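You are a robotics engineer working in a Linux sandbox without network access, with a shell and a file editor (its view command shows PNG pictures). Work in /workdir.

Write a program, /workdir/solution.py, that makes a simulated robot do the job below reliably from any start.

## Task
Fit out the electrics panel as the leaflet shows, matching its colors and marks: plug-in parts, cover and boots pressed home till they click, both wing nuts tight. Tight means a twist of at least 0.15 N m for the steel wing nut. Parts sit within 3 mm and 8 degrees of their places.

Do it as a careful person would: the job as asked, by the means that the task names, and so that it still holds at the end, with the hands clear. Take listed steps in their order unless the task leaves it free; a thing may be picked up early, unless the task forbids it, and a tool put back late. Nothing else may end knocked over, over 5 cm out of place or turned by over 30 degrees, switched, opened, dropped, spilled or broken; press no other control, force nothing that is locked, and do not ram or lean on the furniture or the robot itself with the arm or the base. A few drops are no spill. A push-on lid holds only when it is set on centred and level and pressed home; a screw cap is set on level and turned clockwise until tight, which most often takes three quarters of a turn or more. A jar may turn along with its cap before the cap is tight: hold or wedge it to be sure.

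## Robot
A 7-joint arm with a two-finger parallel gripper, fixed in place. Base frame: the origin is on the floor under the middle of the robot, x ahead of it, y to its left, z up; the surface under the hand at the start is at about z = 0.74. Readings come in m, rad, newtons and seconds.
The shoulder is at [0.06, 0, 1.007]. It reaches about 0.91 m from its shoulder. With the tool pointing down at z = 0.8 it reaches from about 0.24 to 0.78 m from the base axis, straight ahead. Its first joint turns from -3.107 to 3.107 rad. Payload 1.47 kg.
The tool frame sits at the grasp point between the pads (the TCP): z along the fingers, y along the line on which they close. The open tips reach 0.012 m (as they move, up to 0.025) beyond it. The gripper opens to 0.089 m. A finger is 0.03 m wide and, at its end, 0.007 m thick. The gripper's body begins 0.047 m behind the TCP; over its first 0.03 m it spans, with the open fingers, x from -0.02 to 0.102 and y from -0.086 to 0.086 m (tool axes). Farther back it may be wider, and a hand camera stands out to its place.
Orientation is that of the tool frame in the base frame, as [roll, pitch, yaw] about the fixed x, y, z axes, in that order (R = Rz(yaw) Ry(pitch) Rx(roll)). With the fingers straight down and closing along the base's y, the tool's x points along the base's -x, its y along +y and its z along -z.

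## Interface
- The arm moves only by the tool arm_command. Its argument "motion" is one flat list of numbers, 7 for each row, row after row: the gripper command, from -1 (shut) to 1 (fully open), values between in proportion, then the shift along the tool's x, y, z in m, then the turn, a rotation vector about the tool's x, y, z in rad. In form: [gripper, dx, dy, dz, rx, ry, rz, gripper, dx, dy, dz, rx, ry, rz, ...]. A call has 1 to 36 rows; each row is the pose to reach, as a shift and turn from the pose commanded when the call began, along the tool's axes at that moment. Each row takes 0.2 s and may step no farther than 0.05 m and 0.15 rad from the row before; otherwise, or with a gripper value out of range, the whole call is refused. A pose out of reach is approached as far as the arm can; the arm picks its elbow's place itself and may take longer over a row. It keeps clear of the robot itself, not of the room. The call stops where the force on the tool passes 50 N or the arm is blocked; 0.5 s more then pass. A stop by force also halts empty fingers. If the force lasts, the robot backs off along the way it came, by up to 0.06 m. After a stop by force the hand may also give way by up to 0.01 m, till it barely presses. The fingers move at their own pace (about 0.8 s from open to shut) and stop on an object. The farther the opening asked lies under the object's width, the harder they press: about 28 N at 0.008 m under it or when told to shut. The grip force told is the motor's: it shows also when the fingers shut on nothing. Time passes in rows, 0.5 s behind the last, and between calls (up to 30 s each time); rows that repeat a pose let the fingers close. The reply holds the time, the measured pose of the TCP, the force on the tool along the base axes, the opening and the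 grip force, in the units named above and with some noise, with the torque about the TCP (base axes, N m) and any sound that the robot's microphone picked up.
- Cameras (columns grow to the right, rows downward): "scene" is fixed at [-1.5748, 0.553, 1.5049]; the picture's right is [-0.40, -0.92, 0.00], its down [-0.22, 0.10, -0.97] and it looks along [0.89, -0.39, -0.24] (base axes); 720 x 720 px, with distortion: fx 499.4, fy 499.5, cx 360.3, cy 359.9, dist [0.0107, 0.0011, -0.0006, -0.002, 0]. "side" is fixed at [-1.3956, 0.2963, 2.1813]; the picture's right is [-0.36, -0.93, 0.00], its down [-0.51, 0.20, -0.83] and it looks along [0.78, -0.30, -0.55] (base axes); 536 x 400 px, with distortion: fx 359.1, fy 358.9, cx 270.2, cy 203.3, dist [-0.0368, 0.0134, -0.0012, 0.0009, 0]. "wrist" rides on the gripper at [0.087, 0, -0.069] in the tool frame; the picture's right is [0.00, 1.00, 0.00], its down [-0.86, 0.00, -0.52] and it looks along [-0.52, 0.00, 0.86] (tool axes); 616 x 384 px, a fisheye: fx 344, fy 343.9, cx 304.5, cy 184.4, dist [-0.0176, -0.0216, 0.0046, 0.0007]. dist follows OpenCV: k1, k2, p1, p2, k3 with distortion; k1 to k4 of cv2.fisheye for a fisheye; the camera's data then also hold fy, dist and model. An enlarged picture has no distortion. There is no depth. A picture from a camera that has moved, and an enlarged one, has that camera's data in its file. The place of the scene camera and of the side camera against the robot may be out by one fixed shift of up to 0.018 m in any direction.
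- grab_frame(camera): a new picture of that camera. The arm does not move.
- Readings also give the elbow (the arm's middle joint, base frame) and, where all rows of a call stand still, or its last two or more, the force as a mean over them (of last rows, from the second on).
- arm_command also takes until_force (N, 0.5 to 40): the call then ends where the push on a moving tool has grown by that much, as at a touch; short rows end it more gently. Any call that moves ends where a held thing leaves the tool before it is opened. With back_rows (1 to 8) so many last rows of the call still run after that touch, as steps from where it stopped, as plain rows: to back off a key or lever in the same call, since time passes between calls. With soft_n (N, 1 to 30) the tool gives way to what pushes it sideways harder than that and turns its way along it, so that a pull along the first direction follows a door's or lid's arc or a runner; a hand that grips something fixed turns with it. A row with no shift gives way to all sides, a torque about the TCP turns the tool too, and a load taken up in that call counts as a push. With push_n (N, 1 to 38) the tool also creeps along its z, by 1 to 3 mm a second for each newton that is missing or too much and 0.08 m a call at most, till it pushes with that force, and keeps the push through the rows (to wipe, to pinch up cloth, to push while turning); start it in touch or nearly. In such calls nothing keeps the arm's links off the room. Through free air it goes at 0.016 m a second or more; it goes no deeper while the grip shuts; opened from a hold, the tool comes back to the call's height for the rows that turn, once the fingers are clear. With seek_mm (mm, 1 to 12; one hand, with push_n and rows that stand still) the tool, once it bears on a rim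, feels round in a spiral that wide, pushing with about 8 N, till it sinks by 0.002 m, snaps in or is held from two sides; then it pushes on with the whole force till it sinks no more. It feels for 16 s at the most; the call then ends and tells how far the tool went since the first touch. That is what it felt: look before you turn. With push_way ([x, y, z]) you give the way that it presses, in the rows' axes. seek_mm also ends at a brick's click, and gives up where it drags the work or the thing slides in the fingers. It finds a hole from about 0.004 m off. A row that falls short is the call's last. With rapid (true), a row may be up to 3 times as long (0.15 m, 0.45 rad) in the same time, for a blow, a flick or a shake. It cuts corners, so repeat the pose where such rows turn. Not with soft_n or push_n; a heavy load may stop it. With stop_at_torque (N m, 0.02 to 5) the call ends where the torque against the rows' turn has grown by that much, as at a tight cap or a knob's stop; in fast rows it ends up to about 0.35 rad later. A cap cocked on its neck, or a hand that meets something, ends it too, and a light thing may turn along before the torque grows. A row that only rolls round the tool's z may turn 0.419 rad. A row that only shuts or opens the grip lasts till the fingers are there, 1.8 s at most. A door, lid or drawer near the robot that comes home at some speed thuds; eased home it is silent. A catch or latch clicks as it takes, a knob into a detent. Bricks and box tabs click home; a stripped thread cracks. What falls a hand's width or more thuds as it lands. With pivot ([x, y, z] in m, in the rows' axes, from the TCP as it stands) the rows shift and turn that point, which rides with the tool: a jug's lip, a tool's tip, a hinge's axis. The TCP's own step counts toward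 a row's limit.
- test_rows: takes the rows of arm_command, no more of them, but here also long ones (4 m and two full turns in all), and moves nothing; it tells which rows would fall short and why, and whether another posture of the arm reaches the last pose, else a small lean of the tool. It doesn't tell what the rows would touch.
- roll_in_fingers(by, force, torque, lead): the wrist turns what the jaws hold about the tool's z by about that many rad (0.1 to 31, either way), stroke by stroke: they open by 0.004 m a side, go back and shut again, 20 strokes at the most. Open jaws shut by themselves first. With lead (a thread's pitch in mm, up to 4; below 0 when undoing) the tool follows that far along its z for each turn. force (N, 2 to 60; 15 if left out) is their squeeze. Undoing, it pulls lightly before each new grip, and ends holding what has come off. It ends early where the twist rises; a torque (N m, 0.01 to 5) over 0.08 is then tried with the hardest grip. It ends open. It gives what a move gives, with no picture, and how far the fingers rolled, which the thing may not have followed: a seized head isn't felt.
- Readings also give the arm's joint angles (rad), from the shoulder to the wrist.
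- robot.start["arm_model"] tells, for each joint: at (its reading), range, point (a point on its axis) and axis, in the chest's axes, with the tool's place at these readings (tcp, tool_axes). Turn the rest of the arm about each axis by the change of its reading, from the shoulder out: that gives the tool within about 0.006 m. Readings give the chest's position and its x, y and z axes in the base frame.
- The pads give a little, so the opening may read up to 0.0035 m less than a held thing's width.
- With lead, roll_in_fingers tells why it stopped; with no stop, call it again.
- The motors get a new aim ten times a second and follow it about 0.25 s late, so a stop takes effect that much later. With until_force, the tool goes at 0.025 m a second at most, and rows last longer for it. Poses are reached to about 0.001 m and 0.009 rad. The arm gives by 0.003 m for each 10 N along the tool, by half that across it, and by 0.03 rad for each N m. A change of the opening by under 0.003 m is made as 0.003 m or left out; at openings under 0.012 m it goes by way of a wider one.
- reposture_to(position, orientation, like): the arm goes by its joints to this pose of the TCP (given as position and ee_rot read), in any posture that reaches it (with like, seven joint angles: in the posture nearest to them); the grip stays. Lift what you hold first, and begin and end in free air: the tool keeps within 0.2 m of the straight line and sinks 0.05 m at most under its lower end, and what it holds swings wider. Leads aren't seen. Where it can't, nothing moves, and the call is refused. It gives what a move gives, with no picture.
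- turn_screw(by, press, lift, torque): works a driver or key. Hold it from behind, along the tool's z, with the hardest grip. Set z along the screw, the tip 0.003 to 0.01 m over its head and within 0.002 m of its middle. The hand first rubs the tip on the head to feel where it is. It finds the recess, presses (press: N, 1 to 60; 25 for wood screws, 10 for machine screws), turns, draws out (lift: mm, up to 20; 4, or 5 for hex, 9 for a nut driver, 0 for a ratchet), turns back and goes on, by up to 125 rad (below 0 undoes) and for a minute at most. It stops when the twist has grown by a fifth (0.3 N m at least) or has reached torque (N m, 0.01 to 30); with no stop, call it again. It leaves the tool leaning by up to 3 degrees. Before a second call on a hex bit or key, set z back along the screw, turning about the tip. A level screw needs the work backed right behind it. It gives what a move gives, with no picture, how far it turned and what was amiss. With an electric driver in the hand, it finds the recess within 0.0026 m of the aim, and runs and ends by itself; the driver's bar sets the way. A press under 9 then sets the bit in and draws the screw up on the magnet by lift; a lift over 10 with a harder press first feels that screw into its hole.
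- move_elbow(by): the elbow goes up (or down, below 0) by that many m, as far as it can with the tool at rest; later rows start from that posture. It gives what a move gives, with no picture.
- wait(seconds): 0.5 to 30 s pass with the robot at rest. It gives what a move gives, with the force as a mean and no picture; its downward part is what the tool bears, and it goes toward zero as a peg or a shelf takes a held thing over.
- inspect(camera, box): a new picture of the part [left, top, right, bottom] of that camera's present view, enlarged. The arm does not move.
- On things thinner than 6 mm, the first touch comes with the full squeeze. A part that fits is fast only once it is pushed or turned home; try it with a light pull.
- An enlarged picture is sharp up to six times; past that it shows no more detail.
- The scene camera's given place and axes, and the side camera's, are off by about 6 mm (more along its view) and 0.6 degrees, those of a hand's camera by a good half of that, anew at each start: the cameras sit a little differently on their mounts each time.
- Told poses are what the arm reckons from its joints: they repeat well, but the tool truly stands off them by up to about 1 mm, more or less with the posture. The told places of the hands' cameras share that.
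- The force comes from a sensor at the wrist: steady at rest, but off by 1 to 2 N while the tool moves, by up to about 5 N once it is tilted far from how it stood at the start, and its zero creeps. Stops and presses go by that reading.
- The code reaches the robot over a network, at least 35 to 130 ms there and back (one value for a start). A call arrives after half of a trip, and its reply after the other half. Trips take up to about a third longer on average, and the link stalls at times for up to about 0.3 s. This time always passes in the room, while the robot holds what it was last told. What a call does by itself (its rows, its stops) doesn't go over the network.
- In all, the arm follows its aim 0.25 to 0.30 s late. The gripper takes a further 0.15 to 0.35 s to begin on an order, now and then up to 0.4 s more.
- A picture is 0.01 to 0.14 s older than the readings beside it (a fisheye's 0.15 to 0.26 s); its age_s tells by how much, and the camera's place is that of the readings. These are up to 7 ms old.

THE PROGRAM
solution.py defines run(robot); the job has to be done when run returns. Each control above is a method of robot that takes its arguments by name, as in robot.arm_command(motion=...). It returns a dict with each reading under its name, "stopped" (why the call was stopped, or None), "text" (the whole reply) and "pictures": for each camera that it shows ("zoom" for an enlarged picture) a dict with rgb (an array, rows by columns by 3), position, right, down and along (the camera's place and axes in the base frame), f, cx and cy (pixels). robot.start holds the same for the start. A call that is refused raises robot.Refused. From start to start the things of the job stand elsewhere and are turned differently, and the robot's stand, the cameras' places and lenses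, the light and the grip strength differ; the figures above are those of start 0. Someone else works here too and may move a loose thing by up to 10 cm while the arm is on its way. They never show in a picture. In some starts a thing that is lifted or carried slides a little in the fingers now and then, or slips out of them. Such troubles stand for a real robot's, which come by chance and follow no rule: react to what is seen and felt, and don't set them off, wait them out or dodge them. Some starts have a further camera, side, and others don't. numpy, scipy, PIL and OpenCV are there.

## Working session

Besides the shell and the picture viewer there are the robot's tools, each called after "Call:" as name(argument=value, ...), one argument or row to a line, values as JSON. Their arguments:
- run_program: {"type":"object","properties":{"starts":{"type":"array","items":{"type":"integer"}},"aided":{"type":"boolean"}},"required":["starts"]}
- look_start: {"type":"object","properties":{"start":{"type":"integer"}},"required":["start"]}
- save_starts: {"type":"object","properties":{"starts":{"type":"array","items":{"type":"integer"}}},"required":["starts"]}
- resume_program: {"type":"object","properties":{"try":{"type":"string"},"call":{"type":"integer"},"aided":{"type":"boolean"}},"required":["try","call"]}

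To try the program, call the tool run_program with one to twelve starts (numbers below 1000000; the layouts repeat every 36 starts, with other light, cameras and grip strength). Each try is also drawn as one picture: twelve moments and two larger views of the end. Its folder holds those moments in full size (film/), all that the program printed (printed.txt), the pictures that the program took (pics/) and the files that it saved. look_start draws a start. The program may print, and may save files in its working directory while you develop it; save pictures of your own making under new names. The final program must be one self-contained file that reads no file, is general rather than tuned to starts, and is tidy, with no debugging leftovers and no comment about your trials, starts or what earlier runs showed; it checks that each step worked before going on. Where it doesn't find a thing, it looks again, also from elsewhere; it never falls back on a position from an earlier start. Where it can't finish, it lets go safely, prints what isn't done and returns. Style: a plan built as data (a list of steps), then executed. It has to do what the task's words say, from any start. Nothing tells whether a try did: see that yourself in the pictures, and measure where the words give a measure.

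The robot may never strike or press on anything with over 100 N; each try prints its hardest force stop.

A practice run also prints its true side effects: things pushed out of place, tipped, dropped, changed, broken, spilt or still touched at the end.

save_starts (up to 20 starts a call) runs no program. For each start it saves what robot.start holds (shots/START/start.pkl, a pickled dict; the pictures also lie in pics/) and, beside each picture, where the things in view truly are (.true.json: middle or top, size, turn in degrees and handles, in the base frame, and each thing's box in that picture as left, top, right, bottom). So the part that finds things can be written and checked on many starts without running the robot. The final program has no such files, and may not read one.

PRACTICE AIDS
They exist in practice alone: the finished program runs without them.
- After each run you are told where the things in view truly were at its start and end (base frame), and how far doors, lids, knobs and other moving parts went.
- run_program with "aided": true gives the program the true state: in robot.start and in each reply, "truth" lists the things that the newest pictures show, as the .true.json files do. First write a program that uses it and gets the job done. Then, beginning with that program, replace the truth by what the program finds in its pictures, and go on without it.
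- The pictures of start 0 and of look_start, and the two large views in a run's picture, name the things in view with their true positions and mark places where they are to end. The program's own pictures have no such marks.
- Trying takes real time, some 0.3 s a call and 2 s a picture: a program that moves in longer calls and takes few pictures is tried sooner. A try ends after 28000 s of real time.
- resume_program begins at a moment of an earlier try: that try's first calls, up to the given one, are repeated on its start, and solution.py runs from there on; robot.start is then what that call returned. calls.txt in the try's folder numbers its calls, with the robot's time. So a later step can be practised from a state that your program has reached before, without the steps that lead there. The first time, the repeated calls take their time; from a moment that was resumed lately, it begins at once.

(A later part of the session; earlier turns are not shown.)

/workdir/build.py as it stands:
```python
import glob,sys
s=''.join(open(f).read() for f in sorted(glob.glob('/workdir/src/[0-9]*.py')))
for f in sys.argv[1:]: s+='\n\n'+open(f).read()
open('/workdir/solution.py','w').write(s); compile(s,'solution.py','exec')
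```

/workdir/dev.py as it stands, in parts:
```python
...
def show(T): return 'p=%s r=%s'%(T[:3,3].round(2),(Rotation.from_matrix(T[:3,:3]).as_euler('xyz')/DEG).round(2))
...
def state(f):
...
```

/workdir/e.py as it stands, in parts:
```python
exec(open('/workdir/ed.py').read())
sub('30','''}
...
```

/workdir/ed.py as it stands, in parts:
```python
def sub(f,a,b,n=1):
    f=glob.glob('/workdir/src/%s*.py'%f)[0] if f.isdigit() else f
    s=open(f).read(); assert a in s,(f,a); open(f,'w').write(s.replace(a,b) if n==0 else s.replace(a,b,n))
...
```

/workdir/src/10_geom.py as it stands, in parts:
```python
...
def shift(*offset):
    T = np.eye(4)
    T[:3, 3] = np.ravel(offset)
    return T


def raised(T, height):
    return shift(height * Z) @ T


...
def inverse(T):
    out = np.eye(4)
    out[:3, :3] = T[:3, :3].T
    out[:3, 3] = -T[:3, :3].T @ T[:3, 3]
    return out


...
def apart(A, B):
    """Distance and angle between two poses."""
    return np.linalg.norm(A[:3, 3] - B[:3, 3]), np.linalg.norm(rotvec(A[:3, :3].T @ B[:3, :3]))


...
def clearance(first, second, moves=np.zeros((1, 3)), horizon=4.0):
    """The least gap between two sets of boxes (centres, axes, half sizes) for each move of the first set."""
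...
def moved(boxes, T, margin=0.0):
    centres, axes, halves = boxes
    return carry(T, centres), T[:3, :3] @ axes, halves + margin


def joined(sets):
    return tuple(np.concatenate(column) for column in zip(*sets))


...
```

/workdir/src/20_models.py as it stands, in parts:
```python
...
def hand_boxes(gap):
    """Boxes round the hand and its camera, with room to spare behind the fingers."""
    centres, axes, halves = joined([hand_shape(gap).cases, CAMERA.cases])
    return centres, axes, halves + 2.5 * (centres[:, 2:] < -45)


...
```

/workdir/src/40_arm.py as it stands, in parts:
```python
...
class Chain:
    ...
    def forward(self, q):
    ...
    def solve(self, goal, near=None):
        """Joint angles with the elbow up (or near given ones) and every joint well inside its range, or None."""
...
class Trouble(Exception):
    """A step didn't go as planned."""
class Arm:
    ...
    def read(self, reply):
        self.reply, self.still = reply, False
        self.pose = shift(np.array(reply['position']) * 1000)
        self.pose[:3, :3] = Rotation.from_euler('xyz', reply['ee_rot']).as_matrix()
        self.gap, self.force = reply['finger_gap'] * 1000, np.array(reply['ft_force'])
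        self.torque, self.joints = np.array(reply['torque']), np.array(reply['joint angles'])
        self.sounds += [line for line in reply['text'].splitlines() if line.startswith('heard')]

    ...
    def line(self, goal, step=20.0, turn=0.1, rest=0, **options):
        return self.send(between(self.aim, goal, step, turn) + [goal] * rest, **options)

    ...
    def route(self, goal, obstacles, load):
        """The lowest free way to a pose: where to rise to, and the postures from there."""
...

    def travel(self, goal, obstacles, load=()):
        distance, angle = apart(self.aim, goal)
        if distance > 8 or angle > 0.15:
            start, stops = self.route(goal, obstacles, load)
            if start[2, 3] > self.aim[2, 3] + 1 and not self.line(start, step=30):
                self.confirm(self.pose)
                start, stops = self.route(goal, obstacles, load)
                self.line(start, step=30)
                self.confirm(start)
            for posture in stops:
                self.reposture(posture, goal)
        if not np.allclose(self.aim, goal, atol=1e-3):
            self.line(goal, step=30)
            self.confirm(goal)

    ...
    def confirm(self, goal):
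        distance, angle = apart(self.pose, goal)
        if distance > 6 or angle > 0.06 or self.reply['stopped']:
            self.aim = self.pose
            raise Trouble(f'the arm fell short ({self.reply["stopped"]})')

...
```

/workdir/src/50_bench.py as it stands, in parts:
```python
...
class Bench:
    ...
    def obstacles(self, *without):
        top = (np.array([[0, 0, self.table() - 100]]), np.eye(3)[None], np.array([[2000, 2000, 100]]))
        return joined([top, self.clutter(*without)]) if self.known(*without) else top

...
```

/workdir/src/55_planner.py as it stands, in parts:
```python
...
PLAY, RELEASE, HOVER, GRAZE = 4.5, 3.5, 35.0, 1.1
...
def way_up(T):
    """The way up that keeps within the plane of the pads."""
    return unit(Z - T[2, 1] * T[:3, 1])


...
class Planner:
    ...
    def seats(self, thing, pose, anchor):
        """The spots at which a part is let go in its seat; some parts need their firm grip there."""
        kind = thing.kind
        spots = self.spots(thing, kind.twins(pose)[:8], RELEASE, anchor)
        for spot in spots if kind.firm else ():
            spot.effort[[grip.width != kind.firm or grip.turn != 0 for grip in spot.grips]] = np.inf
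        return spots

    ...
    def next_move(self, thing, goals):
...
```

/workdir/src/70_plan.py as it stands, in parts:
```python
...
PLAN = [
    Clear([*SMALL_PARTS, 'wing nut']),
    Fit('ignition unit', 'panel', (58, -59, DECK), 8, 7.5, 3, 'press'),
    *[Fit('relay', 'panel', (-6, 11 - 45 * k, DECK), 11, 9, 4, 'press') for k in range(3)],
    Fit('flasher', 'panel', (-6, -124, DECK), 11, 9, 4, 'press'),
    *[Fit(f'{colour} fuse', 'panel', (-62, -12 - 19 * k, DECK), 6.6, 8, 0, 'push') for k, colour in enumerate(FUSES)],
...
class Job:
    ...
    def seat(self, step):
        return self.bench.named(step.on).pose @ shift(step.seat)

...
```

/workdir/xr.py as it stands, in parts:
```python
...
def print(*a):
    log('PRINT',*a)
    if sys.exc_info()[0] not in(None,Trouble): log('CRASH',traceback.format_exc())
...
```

```bash
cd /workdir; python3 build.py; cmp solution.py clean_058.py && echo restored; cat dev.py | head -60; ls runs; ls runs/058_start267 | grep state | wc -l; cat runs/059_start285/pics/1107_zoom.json
```

```text
restored
import glob,pickle,sys,time
for _f in sorted(glob.glob('/workdir/src/[0-9]*.py')): exec(compile(open(_f).read(),_f,'exec'))
np.set_printoptions(precision=2,suppress=True,linewidth=160)
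def load(f): return pickle.load(open(f,'rb'))
def overlay(v,items,others=(),gain=1):
    im=np.ascontiguousarray((255*(v.rgb/255)**(1/gain)).astype(np.uint8)[:,:,::-1])
    for shape,T in items:
        p,px,n,o=v.edges(shape,T,others)
        for q,k in zip(px,o): cv2.circle(im,tuple(np.round(q*8).astype(int)),9,(255,0,255) if k else (0,255,0),-1,cv2.LINE_AA,3)
    return im
def sheet(ims,cols,out='/workdir/m.png',sc=1,rot=False):
    ims=[cv2.resize(i[::-1,::-1] if rot else i,None,fx=sc,fy=sc,interpolation=cv2.INTER_AREA) for i in ims]
    H=max(i.shape[0] for i in ims); W=max(i.shape[1] for i in ims)
    M=np.zeros((-(-len(ims)//cols)*H,cols*W,3),np.uint8)
    for k,i in enumerate(ims): M[k//cols*H:k//cols*H+i.shape[0],k%cols*W:k%cols*W+i.shape[1]]=i
    cv2.imwrite(out,M)
def show(T): return 'p=%s r=%s'%(T[:3,3].round(2),(Rotation.from_matrix(T[:3,:3]).as_euler('xyz')/DEG).round(2))
def refine_dims(build,D,free,groups,reaches=(3,2,1,0.6,0.4,0.3,0.3),slack=(1,1,1,.5,.5,.5),others=()):
    """groups: list of [views,T]; returns dims"""
    D=dict(D); nd=len(free); ng=len(groups)
    drift=np.zeros(nd+6*ng)
    prior=np.diag(np.r_[[1/2.**2]*nd,np.tile(1/(np.array(slack)*[1,1,1,DEG,DEG,DEG])**2,ng)])
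    for reach in reaches:
        S=build(**D); Sp=[build(**{**D,k:D[k]+1e-4}) for k in free]; B=[]
        for g,(views,T) in enumerate(groups):
            mid=carry(T,S.middle)
            for v in views:
                p,r,o,w=match_edges(v,S,T,reach,others)
                if not len(p): continue
                J=np.zeros((len(p),nd+6*ng))
                for k,s in enumerate(Sp):
                    q=v.edges(s,T,others)[0]
                    if len(q)==len(p): J[:,k]=((q-p)*r).sum(1)/1e-4
                J[:,nd+6*g:nd+6*g+6]=np.hstack([r,np.cross(p-mid,r)]); B.append((J,o,w))
        J,o,w=joined(B); st=robust_step(J,o,w,reach,prior,drift); drift+=st
        for k,n in enumerate(free): D[n]+=st[k]
        for g in range(ng):
            s=st[nd+6*g:nd+6*g+6]; T=groups[g][1]; mid=carry(T,S.middle); groups[g][1]=shift(mid+s[:3])@spin(s[3:])@shift(-mid)@T
    print({k:round(float(D[k]),2) for k in free},'rms %.3f'%np.sqrt(np.average(np.minimum((o-J@st)**2,.09),weights=w)))
    return D
NAMES={'battery pad':'pad','small battery':'battery','hold-down bar':'bar','steel wing nut':'wing nut','red terminal boot':'red boot','black terminal boot':'black boot','fuse cover':'cover','pad rest':'rest','unit rest':'cradle','fuse strip':'rack'}
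ALL=['pad','rack','battery','bar','ignition unit','rest','cover','flasher','cradle']+['relay']*3+['red boot','black boot']+[c+' fuse' for c in('green','red','yellow','beige','blue','white')]+['wing nut']*2
def survey(run):
    D=load(run+'/survey.pkl'); st=int(run.split('start')[1])%36
    a=Arm(type('R',(),dict(start=load(f'/workdir/shots/{st}/start.pkl')))); b=Bench(a); b.panel.pose=D['panel']; a.mount=D['mount']
    V=[View(P,D['mount'],[(hand_shape(round(P['gap'])),P['tool'])]) for P in D['log']]
    b.tint=np.median([v.tint for v in V[7:17]],0); b.tints=[v.tint for v in V]
    for v in V: v.tint=b.tint
    from tr import truth
    tr={}
    for t in D['truth']+truth(st): tr[(NAMES.get(t['name'],t['name']),tuple(t['centre']))]=t
    return D,b,V,tr
def state(f):
    S=load(f); S['start']['pictures']['wrist']['rgb']=np.zeros((384,616,3),np.uint8)
    j=Job(type('R',(),dict(start=S['start'],Refused=KeyError))); a,b=j.arm,j.bench; a.mount,a.opening,b.tint=S['mount'],S['opening'],S['tint']
    b.things=[]
    for n,T,fx in S['things']:
        t=Thing(n,T); t.fixed=fx; b.things.append(t)
    for t,f in zip(b.things,S.get('handled',())): t.handled=f
    b.panel=b.things[0]; k,j.hands.seating,j.hands.width=S['hands']; j.hands.load=None if k is None else b.things[k]
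004_start1
005_start1
006_start1
007_start1
008_start1
009_start1
010_start1
011_start1
012_start1
012_start11
013_start1
013_start10
013_start11
013_start16
013_start23
013_start27
013_start28
013_start4
013_start5
013_start9
014_start1
015_start1
016_start1
017_start1
018_start1
019_start1
020_start1
021_start1
022_start1
023_start1
024_start1
025_start1
026_start1
027_start1
028_start1
029_start1
030_start1
031_start1
032_start1
033_start1
034_start1
035_start1
036_start1
037_start1
038_start1
039_start1
040_start1
041_start1
042_start0
042_start2
042_start3
042_start5
042_start7
042_start9
043_start0
043_start2
043_start3
043_start5
043_start7
043_start9
044_start36
044_start37
044_start38
044_start39
044_start40
044_start41
044_start42
044_start43
044_start44
045_start45
045_start46
045_start47
045_start48
045_start49
045_start50
045_start51
045_start52
045_start53
046_start54
046_start55
046_start56
046_start57
046_start58
046_start59
046_start60
046_start61
046_start62
047_start63
047_start64
047_start65
047_start66
047_start67
047_start68
047_start69
047_start70
047_start71
048_start41
048_start47
048_start57
048_start59
048_start60
048_start61
048_start65
048_start66
049_start101
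049_start102
049_start72
049_start77
049_start83
049_start84
049_start93
049_start95
049_start97
050_start113
050_start119
050_start121
050_start125
050_start129
050_start132
050_start134
050_start136
050_start138
051_start145
051_start146
051_start147
051_start148
051_start150
051_start151
051_start155
051_start165
051_start172
052_start152
052_start153
052_start154
052_start158
052_start159
052_start160
052_start162
052_start163
052_start164
053_start166
053_start171
053_start175
053_start176
053_start177
053_start178
053_start179
053_start183
054_start188
054_start202
054_start207
054_start211
054_start212
054_start213
054_start214
054_start215
054_start219
055_start121
055_start138
055_start145
055_start146
055_start211
055_start215
056_start189
056_start190
056_start201
056_start208
056_start220
056_start221
056_start222
056_start223
056_start249
057_start252
057_start253
057_start254
057_start263
057_start264
057_start265
057_start266
057_start267
057_start268
058_start267
058_start268
058_start269
058_start270
058_start271
058_start272
058_start275
058_start276
058_start277
059_start278
059_start279
059_start280
059_start281
059_start282
059_start283
059_start284
059_start285
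059_start286
060_start285
100
{"position": [0.0934, 0.4036, 0.8389], "right": [-0.9998, -0.0202, 0.0062], "down": [-0.0078, 0.6254, 0.7803], "along": [-0.0198, 0.7801, -0.6254], "f": 1848.3, "cx": 306.2, "cy": 352.8, "age_s": 0.222}
```

```bash
cd /workdir; sed -n 60,75p dev.py; grep -n "wing nut" runs/054_start213/log.txt | cut -c1-190 | tail -32; ls runs/054_start213/state* | sed 's/.*state//' | sort -n | tr '\n' ' ' | tail -c 300
```

```text
    b.panel=b.things[0]; k,j.hands.seating,j.hands.width=S['hands']; j.hands.load=None if k is None else b.things[k]
    return j
def loadview(f,j):
    P=load(f); v=View(P,j.arm.mount,[(hand_shape(round(P['gap'])),P['tool'])],j.bench.tint); v.fits=P['fits']; v.tool=P['tool']; return vgrep: runs/054_start213/log.txt: No such file or directory
ls: cannot access 'runs/054_start213/state*': No such file or directory
```

```bash
cd /workdir; ls runs/054_start213 | head; for d in runs/0[45]*; do s=${d##*start}; if [ $((s%36)) = 33 ]; then echo $d $(ls $d | grep -c state); fi; done; for d in runs/05[0-8]*; do echo -n "$d:$(ls $d | grep -c state) "; done | sed 's/runs.//g'; ls t*.py | tr '\n' ' '
```

```text
runs/047_start69 1
runs/053_start177 0
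runs/054_start213 0
runs/056_start249 0
runs/059_start285 0
050_start113:96 050_start119:91 050_start121:100 050_start125:98 050_start129:42 050_start132:110 050_start134:100 050_start136:87 050_start138:106 051_start145:0 051_start146:0 051_start147:0 051_start148:0 051_start150:0 051_start151:0 051_start155:0 051_start165:0 051_start172:0 052_start152:0 052_start153:0 052_start154:0 052_start158:0 052_start159:0 052_start160:0 052_start162:0 052_start163:0 052_start164:0 053_start166:0 053_start171:0 053_start175:0 053_start176:0 053_start177:0 053_start178:0 053_start179:0 053_start183:0 054_start188:0 054_start202:0 054_start207:0 054_start211:0 054_start212:0 054_start213:0 054_start214:0 054_start215:0 054_start219:0 055_start121:0 055_start138:0 055_start145:0 055_start146:0 055_start211:0 055_start215:0 056_start189:0 056_start190:0 056_start201:0 056_start208:0 056_start220:0 056_start221:0 056_start222:0 056_start223:0 056_start249:0 057_start252:0 057_start253:0 057_start254:0 057_start263:0 057_start264:0 057_start265:0 057_start266:0 057_start267:0 057_start268:0 058_start267:100 058_start268:98 058_start269:102 058_start270:94 058_start271:117 058_start272:98 058_start275:98 058_start276:96 058_start277:101 t1.py t10.py t11.py t12.py t13.py t14.py t15.py t16.py t17.py t18.py t19.py t2.py t20.py t21.py t22.py t23.py t24.py t25.py t26.py t27.py t28.py t29.py t3.py t30.py t31.py t32.py t33.py t34.py t35.py t36.py t37.py t4.py t40.py t41.py t42.py t43.py t44.py t45.py t46.py t47.py t48.py t49.py t5.py t50.py t51.py t52.py t53.py t54.py t55.py t56.py t57.py t58.py t59.py t6.py t7.py t8.py t9.py tr.py tri.py 
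```

```bash
cd /workdir; cat > t70.py <<'E'
exec(open('dev.py').read())
def upto(f,n):
    j=state(f); b=j.bench
    for s in PLAN[:n]:
        if isinstance(s,Fit):
            t=next(t for t in b.things if t.name==s.part and not t.fixed); t.pose=j.seat(s); t.fixed=t.handled=True
    return j
if __name__=='__main__':
    j=upto(glob.glob('runs/047_start69/state*')[0],16); b,a,p=j.bench,j.arm,j.planner
    nuts=[t for t in b.things if t.name=='wing nut']
    for t in nuts: print(show(t.pose))
    nuts.sort(key=lambda t:-t.pose[0,3]); nuts[0].pose=j.seat(PLAN[16]); nuts[0].fixed=True; n=nuts[1]
    goals=p.seats(n,j.seat(PLAN[17]),b.panel); m=p.next_move(n,goals)
    G=n.pose@m.hold; print('pick',show(G),'spot',show(m.spot.pose))
    a.aim=a.pose=shift(HOVER*way_up(G))@G; a.joints=a.chain.solve(a.aim); a.gap=33.6; print(a.joints, show(a.aim@a.seat))
    seating=inverse(m.hold); goal=raised(m.spot.pose,14)@m.hold; n.pose=None
    obs=b.obstacles(); load_=[moved(n.shape.cases,seating)]
    start,stops=a.route(goal,obs,load_); first=a.chain.solve(start,a.joints); print('start',show(start),first); print(stops, a.chain.solve(goal))
    hand=joined([hand_boxes(34),*load_])
    for A,B in zip([first]+stops,stops):
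        for q in np.linspace(A,B,15):
            T=a.chain.forward(q)[0]; print(q,show(T),clearance(moved(hand,T),obs,horizon=40)[0].round(1))
    T=a.chain.forward(np.array([1.025,.251,-.129,2.049,.524,1.115,.274]))[0]; print('stuck',show(T),clearance(moved(hand,T),obs,horizon=40)[0])
E
python3 t70.py
```

```text
p=[ 90.28 520.77 745.74] r=[89.87  0.18  2.12]
p=[295.63 221.08 745.11] r=[89.    3.54 49.8 ]
pick p=[ 90.77 509.31 768.  ] r=[179.81  19.87 -87.95] spot p=[412.03 315.23 791.18] r=[   0.12    0.23 -135.03]
[ 1.62  0.27 -0.08  2.38  0.31  0.15  2.78] p=[ 95.28 404.62 838.57] r=[ 128.97   -0.11 -177.88]
start p=[ 88.76 474.28 920.  ] r=[179.81  19.87 -87.95] [ 0.68 -0.17  0.82  2.43  0.34  0.5   2.78]
[array([ 0.25,  0.52, -0.02,  1.79,  0.95,  1.7 , -2.46])] [ 0.26  0.73 -0.01  1.76  0.95  1.59 -2.61]
[ 0.68 -0.17  0.82  2.43  0.34  0.5   2.78] p=[ 88.76 474.28 920.  ] r=[179.81  19.87 -87.93] 40
[ 0.65 -0.12  0.76  2.39  0.38  0.59  2.41] p=[116.48 470.35 915.92] r=[-179.39   17.82  -73.11] 40
[ 0.62 -0.07  0.7   2.34  0.42  0.67  2.03] p=[142.88 464.75 912.12] r=[-179.39   17.65  -58.16] 40
[ 0.59 -0.02  0.64  2.3   0.47  0.76  1.66] p=[168.14 457.8  908.87] r=[-178.69   19.45  -42.84] 40
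[0.56 0.03 0.58 2.25 0.51 0.84 1.29] p=[192.51 449.73 906.34] r=[-175.88   22.49  -26.85] 40.0
[0.53 0.08 0.52 2.2  0.55 0.93 0.91] p=[216.3  440.67 904.66] r=[-170.     25.36   -9.84] 40.0
[0.5  0.13 0.46 2.16 0.6  1.02 0.54] p=[239.78 430.66 903.85] r=[-161.05   26.19    8.1 ] 40.0
[0.46 0.18 0.4  2.11 0.64 1.1  0.16] p=[263.2  419.64 903.9 ] r=[-150.48   23.32   25.78] 31.3
[ 0.43  0.23  0.34  2.07  0.68  1.19 -0.21] p=[286.74 407.45 904.74] r=[-140.6    16.06   41.39] 25.3
[ 0.4   0.27  0.28  2.02  0.73  1.27 -0.59] p=[310.46 393.92 906.26] r=[-133.09    4.85   53.9 ] 27.6
[ 0.37  0.32  0.22  1.97  0.77  1.36 -0.96] p=[334.36 378.84 908.34] r=[-128.55   -9.33   63.62] 27.7
[ 0.34  0.37  0.16  1.93  0.81  1.45 -1.34] p=[358.3  361.99 910.86] r=[-127.3   -25.45   71.84] 40.0
[ 0.31  0.42  0.1   1.88  0.86  1.53 -1.71] p=[382.05 343.22 913.71] r=[-130.5   -42.54   80.91] 40.0
[ 0.28  0.47  0.04  1.84  0.9   1.62 -2.09] p=[405.3  322.39 916.78] r=[-142.98  -59.06   96.61] 40.0
[ 0.25  0.52 -0.02  1.79  0.95  1.7  -2.46] p=[427.69 299.49 920.  ] r=[179.32 -69.87 135.61] 40.0
stuck p=[272.06 411.7  866.07] r=[-164.24   22.79   21.72] -3.674409608206581
```

```bash
cd /workdir; cat ed.py; python3 - <<'E'
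exec(open('/workdir/ed.py').read())
sub('40','''    def travel(self, goal, obstacles, load=()):
        distance, angle = apart(self.aim, goal)
        if distance > 8 or angle > 0.15:
            start, stops = self.route(goal, obstacles, load)
            if start[2, 3] > self.aim[2, 3] + 1 and not self.line(start, step=30):
                self.confirm(self.pose)
                start, stops = self.route(goal, obstacles, load)
                self.line(start, step=30)
                self.confirm(start)
            for posture in stops:
''','''    def take_off(self, goal, obstacles, load):
        """Rises till there is a free way from the posture that the arm has really taken; gives the postures along it."""
        for _ in range(6):
            start, stops = self.route(goal, obstacles, load)
            if start[2, 3] < self.aim[2, 3] + 1:
                return stops
            self.line(start, step=30)
            self.confirm(self.aim)
        raise Trouble('the arm does not get high enough')

    def travel(self, goal, obstacles, load=()):
        distance, angle = apart(self.aim, goal)
        if distance > 8 or angle > 0.15:
            for posture in self.take_off(goal, obstacles, load):
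''')
E
cat src/35_search.py; sed -n 1,224p src/30_vision.py
```

```text
def sub(f,a,b,n=1):
    f=glob.glob('/workdir/src/%s*.py'%f)[0] if f.isdigit() else f
    s=open(f).read(); assert a in s,(f,a); open(f,'w').write(s.replace(a,b) if n==0 else s.replace(a,b,n))
def cut(f,a,b,new):
    f=glob.glob('/workdir/src/%s*.py'%f)[0] if f.isdigit() else f
    s=open(f).read(); i=s.index(a); k=s.index(b,i) if b else len(s); open(f,'w').write(s[:i]+new+s[k:])
import glob


def agreement(kind, T, view, blur, others=(), offsets=np.zeros((1, 2)), most=400):
    """How well a view shows a thing's edges and its paints at each pixel offset, and how much of it is in view."""
    points, pixels, normals, outer = (a[::1 + len(a) // most] for a in view.edges(kind.shape, T, others))
    spots, weights, paints = kind.shape.faces(T, view.eye, [*view.cover, *others])
    spots = view.project(spots)
    weights = weights * view.holds(spots)
    if len(points) < 5 or not weights.any():
        return np.zeros((2, len(offsets))), 0.0
    pixels = pixels + offsets[:, None]
    strength = view.contrast(pixels, normals, blur * view.scale(points.mean(0))) ** 2
    support = strength / (strength + kind.edge ** 2) * view.novelty(pixels, normals)
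    shares = np.where(outer, 1.0, 0.4)[:, None] * (normals @ np.linalg.eigh(normals.T @ normals)[1]) ** 2
    edges = np.sqrt((support @ shares.sum(1) / shares.sum()) * (support @ shares / (shares.sum(0) + 1e-9)).min(1))
    colours = sum(sample(view.likeness(paint), spots[paints == paint] + offsets[:, None]) @ weights[paints == paint]
                  for paint in set(paints))
    return np.array([edges, colours / 250 / weights.sum()]), weights.sum()


def rating(kind, T, views, others=(), play=0.8):
    """How well the views agree with a thing at this pose, from 0 to 1; each view may be off by some play."""
    total, weight = np.zeros(2), 1e-6
    for view in views:
        steps = np.linspace(-play, play, 5) * view.scale(T[:3, 3])
        shares, seen = agreement(kind, T, view, 0.3, others, np.array(list(itertools.product(steps, steps))), 200)
        total, weight = total + seen * shares[:, shares[0].argmax()], weight + seen
    return total[0] / weight * np.sqrt(total[1] / weight)


def exposure(shape, T, views, others):
    """Falls from 1 toward 0 where most of a thing would be hidden, or outside the picture, in all views."""
    shares = [0.0]
    for view in views:
        points, weights, _ = shape.faces(T, view.eye, others)
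        shares.append(weights @ view.holds(view.project(points)) / shape.faces(T, view.eye)[1].sum())
    return min(1.0, 1.6 * max(shares))


def ranked(rated):
    return sorted(rated, key=lambda item: -item[0])


def slide(kind, T, view, moves, blur, others=(), most=70):
    """A pose shifted by that one of the moves at which a view agrees with it best, and how well it does."""
    middle = carry(T, kind.shape.middle)
    edges, colours = agreement(kind, T, view, blur, others, view.project(middle + moves) - view.project(middle), most)[0]
    merits = edges * np.sqrt(colours)
    return merits.max(), shift(moves[merits.argmax()]) @ T


def lattice(reach, grain, T=np.eye(4)):
    """Shifts in the plane of a frame's x and y."""
    steps = np.arange(-(reach // grain), reach // grain + 1) * grain
    return np.array([(x, y, 0) for x in steps for y in steps]) @ T[:3, :3].T


def sweep(kind, view, ground, reach, others=()):
    """The likeliest rough poses of a thing on a patch of ground, with their odds: a few usual ones and one of each odd sort."""
    grain = kind.shape.radius / 11
    moves, found = lattice(reach, grain, ground), collections.defaultdict(list)
    for index, rest in enumerate(kind.rests):
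        turns = kind.turns if abs(rest[2, 2]) > 0.99 else 1
        for yaw in np.arange(0, 360 / turns, 12 if turns < 12 else 360):
            T = ground @ spin(yaw * DEG * Z) @ rest
            found[index if index >= kind.usual else 0].append(slide(kind, T, view, moves, 0.7 * grain, others))
    return [(0.8 if odd else 1.0, T) for odd, poses in found.items() for _, T in ranked(poses)[:1 if odd else 3]]


def tumble(kind, first, second, point, reach, others):
    """The likeliest poses of a thing near a point, however it may lean; the second view tells how far off it is."""
    grain, found = kind.shape.radius / 9, []
    attitudes = [spin(2.4 * k * Z) @ spin(np.arccos(1 - k / 70) * Y) @ spin(roll * DEG * Z)
                 for k in range(71 if kind.reversible else 141)
                 for roll in np.arange(0, 360 / max(kind.turns, kind.guises), 18)]
    moves = lattice(reach, grain, first.pose)
    outlines = [slide(kind, shift(point) @ R @ shift(-kind.shape.middle), first, moves, 0.7 * grain) for R in attitudes]
    for merit, T in ranked(outlines)[:40]:
        depths = np.outer(np.arange(-30, 30, grain), unit(carry(T, kind.shape.middle) - first.eye))
        other, T = slide(kind, T, second, depths, 0.7 * grain)
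        found.append((merit * other, T))
    reaches = np.geomspace(2 * grain, 0.6, 6)
    return [fit(kind.shape, T, [first, second], (6, 6, 6, 10, 10, 10), reaches, others) for _, T in ranked(found)[:6]]


def mouth_first(T, views):
    """Of the cover's two poses that look alike, the one that is palest where the sight passes through its mouth."""
    points = carry(T, list(itertools.product(np.linspace(-15, 15, 9), np.linspace(-59, 59, 25), np.linspace(1.5, 22, 7))))
    other = T @ shift(23.4 * Z) @ FLIPPED[0]
    walls = [1.0 * COVER_MOUTH.hides(other, 2 * points - v.eye, v.eye) - COVER_MOUTH.hides(T, 2 * points - v.eye, v.eye)
             for v in views]
    blueness = [sample(v.tones(), v.project(points)) @ (-1, 1, 0) for v in views]
    return T if np.corrcoef(np.ravel(walls), np.ravel(blueness))[0, 1] > -0.1 * T[2, 2] else other


def align(kind, T, view, reach, others=()):
    """Shifts a pose on the level to where a view agrees with it best."""
    return slide(kind, T, view, lattice(reach, reach / 12.5), reach / 16, others, 200)[1]


def settle(kind, T, views, others=(), loose=1.0):
    """Fits a rough pose of a lying thing to the views."""
    grain = kind.shape.radius / 11
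    reaches = np.geomspace(2 * grain, max(0.5, 1.2 / max(view.scale(T[:3, 3]) for view in views)), 5)
    tilt = loose if len(kind.rests) > 1 else 0.1
    return fit(kind.shape, T, views, (10, 10, 0.3 * loose, tilt, tilt, 15), reaches, others)


def blobs(kind, view, height, count, others=()):
    """Places where a view has most of a kind's chief paint outside other things, with how much."""
    scale = view.scale(view.ground(np.array(view.rgb.shape[1::-1]) / 2, height))
    size = 0.7 * scale * np.sqrt(np.ptp(carry(kind.rests[0], kind.shape.hull)[:, :2], axis=0).prod())
    paint = view.likeness(kind.paint).copy()
    if kind.shape.radius < 20:
        paint = cv2.multiply(paint, view.busyness(scale), scale=1 / 250)
    for shape, T in others:
        corners = np.clip(view.project(carry(T, shape.hull)), -9000, 9000)
        cv2.fillConvexPoly(paint, cv2.convexHull(corners.astype(np.int32)), 0)
    shrink = min(1.0, 12 / size)
    paint, bare = (cv2.resize(image / np.float32(250), None, fx=shrink, fy=shrink, interpolation=cv2.INTER_AREA)
                   for image in (paint, view.likeness('table')))
    size *= shrink
    merit = cv2.GaussianBlur(paint, (0, 0), 0.35 * size) - 0.7 * cv2.GaussianBlur(paint, (0, 0), size)
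    rows, columns = np.nonzero((merit == ndimage.maximum_filter(merit, int(1.5 * size))) & (merit > 0.04))
    best = np.argsort(-merit[rows, columns])[:count]
    rows, columns = rows[best], columns[best]
    points = view.ground((np.column_stack([columns, rows]) + 0.5) / shrink - 0.5, height)
    return list(zip(merit[rows, columns], points, cv2.GaussianBlur(bare, (0, 0), 1.3 * size)[rows, columns]))


def find_leaflet(panel, views):
    """The leaflet's pose: where its foot parts white paper from bare table, behind the panel."""
    grid = np.array(list(itertools.product(range(260, 380, 6), range(-180, 181, 8))))
    along = np.linspace(-205, 205, 11)
    paper = [(-93, y, 6) for y in along] + [(-96 + h / 2, y, h) for y in (-205, 205) for h in range(15, 90, 15)]
    table = [(-102, y, 0) for y in along] + [(x, y, 0) for y in (-220, 220) for x in range(-96, -66, 6)]
    best = (0.0, None)
    for yaw in np.arange(-15, 16, 2) * DEG:
        total = seen = 0
        for view, (paint, spots) in itertools.product(views, (('metal', paper), ('table', table))):
            pixels = view.project(carry(panel, carry(spin(yaw * Z), spots) + np.c_[grid, 0 * grid[:, 0]][:, None]))
            inside = view.holds(pixels)
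            total, seen = total + (sample(view.likeness(paint), pixels) * inside).sum(1, float), seen + inside.sum(1)
        merit = total / (seen + 5)
        if merit.max() > best[0]:
            best = merit.max(), panel @ shift(*grid[merit.argmax()], 0) @ spin(yaw * Z)
    return best[1]


# ---------------------------------------------------------------- pictures

# Colours as shares of the table's, the spread of their hue and of their lightness, and how far shade deepens
# and glare bleaches them.
PAINTS = {
    'slate': ((0.42, 0.48, 0.62), 0.035, 0.4, None), 'black': ((0.28, 0.29, 0.34), 0.035, 0.5, None),
    'white': ((1.15, 1.21, 1.38), 0.016, 0.3, None), 'metal': ((1.0, 1.06, 1.25), 0.018, 0.6, None),
    'clear': ((0.78, 0.81, 0.87), 0.011, 0.3, None), 'table': ((1.0, 1.0, 1.0), 0.008, 0.4, None),
    'rust': ((0.87, 0.37, 0.27), 0.035, 0.4, None), 'wood': ((0.82, 0.65, 0.47), 0.016, 0.5, None),
    'blue': ((0.33, 0.58, 1.17), 0.035, 0.6, (-0.2, 0.25)), 'red': ((1.05, 0.32, 0.34), 0.03, 0.6, (-0.2, 0.45)),
    'orange': ((1.14, 0.62, 0.19), 0.035, 0.5, (0, 0.2)), 'yellow': ((1.2, 1.1, 0.42), 0.022, 0.5, (-0.3, 0.25)),
    'beige': ((1.11, 0.96, 0.73), 0.012, 0.35, (-0.05, 0.2)), 'green': ((0.37, 0.92, 0.56), 0.04, 0.6, (-0.45, 0.3)),
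}
RIVALS = {'red': 'wood'}


def tone(rgb):
    total = rgb.sum(-1, keepdims=True) + 0.06
    return np.concatenate([(rgb[..., ::2] + 0.02) / total, np.log(total)], -1)


def table_tint(rgb):
    """The colour of the table, taken as the commonest of the warm, light ones in a picture."""
    pixels = rgb[::4, ::4].reshape(-1, 3).astype(np.float32)
    warmth = pixels[:, 1] - pixels[:, 2] + 0.2 * pixels.sum(1)
    return np.median(pixels[warmth >= np.percentile(warmth, 70)], axis=0)


def camera_pose(picture):
    T = shift(np.asarray(picture['position']) * 1000)
    T[:3, :3] = Rotation.from_matrix(np.column_stack([picture[axis] for axis in ('right', 'down', 'along')])).as_matrix()
    return T


class View:
    """An undistorted picture with the pose of the camera that took it."""

    def __init__(self, picture, mount=np.eye(4), cover=(), tint=None):
        self.rgb = np.asarray(picture['rgb'], np.uint8)
        self.tint = tint if tint is not None else table_tint(self.rgb)
        self.told = camera_pose(picture)
        self.focal, self.centre = picture['f'], np.array([picture['cx'], picture['cy']])
        self.cover = list(cover)
        self.layers = {}
        self.lines = np.full((*self.rgb.shape[:2], 2), 100, np.uint8)
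        self.remount(mount)

    def remount(self, mount):
        self.pose = self.told @ mount
        self.eye = self.pose[:3, 3]

    def project(self, points):
        local = (points - self.eye) @ self.pose[:3, :3]
        return local[..., :2] / np.maximum(local[..., 2:], 1.0) * self.focal + self.centre

    def rays(self, pixels):
        flat = (np.asarray(pixels, float) - self.centre) / self.focal
        return np.concatenate([flat, np.ones_like(flat[..., :1])], -1) @ self.pose[:3, :3].T

    def ground(self, pixels, height):
        rays = self.rays(pixels)
        return self.eye + rays * ((height - self.eye[2]) / np.minimum(rays[..., 2:], -1e-3))

    def scale(self, point):
        """Pixels to the millimetre at a point."""
        return self.focal / max((point - self.eye) @ self.pose[:3, 2], 1.0)

    def holds(self, pixels, border=2):
        size = np.array(self.rgb.shape[1::-1])
        return ((pixels > border) & (pixels < size - 1 - border)).all(-1)

    def slopes(self, pixels, blur):
        """Colour gradients at some pixels; the root evens them out between dark and bright things."""
        blur = 2 ** (round(2 * np.log2(np.clip(blur, 1, 12))) / 2)
        stride = round(blur / 1.25)
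        if blur not in self.layers:
            soft = cv2.GaussianBlur(16 * np.sqrt(self.rgb + np.float32(8)), (0, 0), blur)
            self.layers[blur] = [np.rint(cv2.Sobel(soft, cv2.CV_32F, *d)[::stride, ::stride] * 16 * blur).astype(np.int16)
                                 for d in ((1, 0), (0, 1))]
        return [sample(layer, pixels / stride) / np.float32(128) for layer in self.layers[blur]]

    def likeness(self, paint):
        """How near each pixel comes to a paint, and nearer than to its rival, from 0 to 250."""
        if paint not in self.layers:
            colour, hue, light, gloss = PAINTS[paint]
            pure = tone(np.array(colour))
            glare = (tone(np.array(PAINTS['white'][0])) - pure) * (1, 1, 0)
            root = np.linalg.cholesky(np.linalg.inv(np.diag([hue, hue, light]) ** 2 + np.outer(glare, glare) * 0.2 ** 2)).T / 2
            off, glare = cv2.transform(self.tones(), np.column_stack([root, -root @ pure])), np.float32(root @ glare)
            if gloss:
                off -= np.clip(off @ glare / (glare @ glare), *gloss)[..., None] * glare
            self.layers[paint] = np.rint(250 / (1 + cv2.transform(off * off, np.ones((1, 3)))) ** 2).astype(np.uint8)
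            if paint in RIVALS:
                self.layers[paint] = cv2.subtract(self.layers[paint], self.likeness(RIVALS[paint]))
        return self.layers[paint]

    def tones(self):
        if 'tone' not in self.layers:
            self.layers['tone'] = tone(cv2.GaussianBlur(self.rgb / np.float32(self.tint), (0, 0), 1.0)).astype(np.float16)
        return self.layers['tone'].astype(np.float32)

    def contrast(self, pixels, normals, blur):
        """Strength of the edges that cross the normals at these pixels."""
        dx, dy = self.slopes(pixels, blur)
        nx, ny = normals[..., :1].astype(np.float32), normals[..., 1:].astype(np.float32)
        across, along = (np.sqrt(np.einsum('...i,...i', v, v)) for v in (dx * nx + dy * ny, dy * nx - dx * ny))
        return np.maximum(across - 1.5 * along, 0)

    def busyness(self, scale):
        """How near each pixel is to edges that no known thing accounts for, from 0 to 250."""
        if 'busy' not in self.layers:
            pixels = np.dstack(np.meshgrid(*(np.arange(0, size, 2) for size in self.rgb.shape[1::-1])))
            strength = sum((slope ** 2).sum(-1) for slope in self.slopes(pixels, 0.5 * scale))
            fresh = strength / (strength + 30) * (self.lines[::2, ::2] == 100).all(-1)
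            near = np.clip(cv2.GaussianBlur(np.float32(fresh), (0, 0), 1.5 * scale) / 0.3, 0, 1)
            self.layers['busy'] = cv2.resize(np.uint8(250 * near ** 2), self.rgb.shape[1::-1])
        return self.layers['busy']

    def discount(self, shape, T, others=()):
        """Notes where a known thing's edges run, so that they don't speak for another."""
        points, pixels, normals, _ = self.edges(shape, T, others)
        for point, pixel, (x, y) in zip(points, pixels, normals):
            scale = self.scale(point)
            ends = np.rint(pixel + np.outer((1, -1), (y, -x)) * scale * shape.step / 2).astype(int).tolist()
            cv2.line(self.lines, *ends, (200 * x * x, 100 + 200 * x * y), int(min(2 * scale, 4 + scale)) + 1)

    def novelty(self, pixels, normals):
        x, y = normals.T
        alike = np.einsum('...i,...i', sample(self.lines, pixels) / 100 - 1, np.column_stack([x * x - y * y, 2 * x * y]))
        return 1 - 0.75 * np.clip(alike, 0, 1) ** 4

    def edges(self, shape, T, others=()):
        points, along, outer = shape.outline(T, self.eye, [*self.cover, *others])
        pixels = self.project(points)
        tangent = unit(self.project(points + 0.1 * along) - pixels)
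        keep = self.holds(pixels, 4)
        return points[keep], pixels[keep], (tangent[:, ::-1] * (1, -1))[keep], outer[keep]


def sample(image, pixels):
    flat = np.asarray(pixels, np.float32).reshape(-1, 2)
    count = len(flat)
    flat = np.resize(flat, (count // 1024 + 1, 1024, 2))
    values = cv2.remap(image, flat, None, cv2.INTER_LINEAR, borderMode=cv2.BORDER_REPLICATE)
    return values.reshape(-1, *image.shape[2:])[:count].reshape(pixels.shape[:-1] + image.shape[2:])


def match_edges(view, shape, T, reach, others=()):
    """Pairs the model's edges with the picture's: points, lever rows (mm to mm), offsets and weights."""
    points, pixels, normals, outer = view.edges(shape, T, others)
    if not len(points):
        return np.zeros((0, 3)), np.zeros((0, 3)), np.zeros(0), np.zeros(0)
    scale = view.scale(points.mean(0))
    width = max(reach * scale, 2.0)
    steps = np.linspace(-width, width, 21)
    line = pixels[:, None] + normals[:, None] * steps[:, None]
    strength = view.contrast(line, normals[:, None], width / 6)
    peak = (strength[:, 1:-1] >= strength[:, :-2]) & (strength[:, 1:-1] > strength[:, 2:])
    merit = peak * np.sqrt(strength[:, 1:-1]) * np.exp(-1.2 * (steps[1:-1] / width) ** 2)
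    rows, best = np.arange(len(points)), merit.argmax(1) + 1
    before, at, after = (strength[rows, best + k] for k in (-1, 0, 1))
    offset = steps[best] + 0.5 * (after - before) / np.maximum(2 * at - before - after, 1e-6) * width / 10
    weight = (merit.max(1) > 0) * at ** 2 / (at ** 2 + 25) * np.where(outer, 1.0, 0.6)
    local = (points - view.eye) @ view.pose[:3, :3]
    rows = np.column_stack([normals, -(normals * local[:, :2]).sum(1) / local[:, 2]])
    rows = rows * view.focal / local[:, 2:] / scale @ view.pose[:3, :3].T
    return points, rows, np.clip(offset, -width, width) / scale, weight


def robust_step(rows, offsets, weights, reach, prior, drift):
    """Least squares that drops outliers; the prior pulls the unknowns toward -drift."""
    step = np.zeros(rows.shape[1])
    for limit in (1.2, 0.8, 0.6, 0.5):
        trust = weights * np.maximum(1 - ((offsets - rows @ step) / (limit * reach)) ** 2, 0) ** 2
        trust /= (0.3 + 0.5 * reach) ** 2
        step = np.linalg.solve(rows.T @ (rows * trust[:, None]) + prior,
                               rows.T @ (trust * offsets) - prior @ drift)
    return step


def fit(shape, T, views, slack, reaches=(3, 2, 1, 0.6, 0.4), others=(), axes=np.eye(3)):
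    """Moves a pose until its edges lie on those in the views.

    The slack tells how far it may shift (mm) along and turn (degrees) about the given axes.
    """
    prior = np.diag(1 / (np.array(slack) * [1, 1, 1, DEG, DEG, DEG]) ** 2)
    drift = np.zeros(6)
    for reach in reaches:
        middle = carry(T, shape.middle)
        points, rows, offsets, weights = joined([match_edges(v, shape, T, reach, others) for v in views])
        rows = np.hstack([rows @ axes, cross(points - middle, rows) @ axes])
        step = robust_step(rows, offsets, weights, reach, prior, drift)
        drift += step
        T = shift(middle + axes @ step[:3]) @ spin(axes @ step[3:]) @ shift(-middle) @ T
    return T


def fit_mount(sightings, mount, T, reaches):
    """Finds how the camera sits on its mount together with the pose of the panel.

    A sighting is a view, a shape, its pose (None for the panel's) and, if known, where the view itself shows it.
    """
    prior = np.diag(1 / np.array([50, 50, 50, 0.002, 0.002, 1, 8, 8, 8, 0.02, 0.02, 0.02]) ** 2)
    for reach in reaches:
        blocks = []
        for view, shape, held, shown in sightings:
            view.remount(mount)
            pose = T if held is None else held
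            near = pose if shown is None else view.pose @ shown
            points, rows, offsets, weights = match_edges(view, shape, near, reach if shown is None else 1.0)
            offsets = offsets + (rows * (points - carry(pose @ inverse(near), points))).sum(1)
            axes = view.pose[:3, :3]
            panel = np.hstack([rows, cross(points - T[:3, 3], rows)]) * (held is None)
            camera = -np.hstack([rows @ axes, cross(points - view.eye, rows) @ axes])
            blocks.append((np.hstack([panel, camera]), offsets, weights))
        drift = np.r_[0, 0, 0, cross(Z, T[:3, 2])[:2], 0, mount[:3, 3], rotvec(mount)]
        step = robust_step(*joined(blocks), reach, prior, drift)
        T = shift(T[:3, 3] + step[:3]) @ spin(step[3:6]) @ shift(-T[:3, 3]) @ T
        mount = mount @ shift(step[6:9]) @ spin(step[9:])
    for view, *_ in sightings:
        view.remount(mount)
    return mount, T
```

Call:
save_starts(
  starts=[278,279,285],
)

```text
shots/278: start.pkl, pics/000_scene.true.json, pics/000_wrist.true.json, pics/000_side.true.json
shots/279: start.pkl, pics/000_scene.true.json, pics/000_wrist.true.json, pics/000_side.true.json
shots/285: start.pkl, pics/000_scene.true.json, pics/000_wrist.true.json, pics/000_side.true.json
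```

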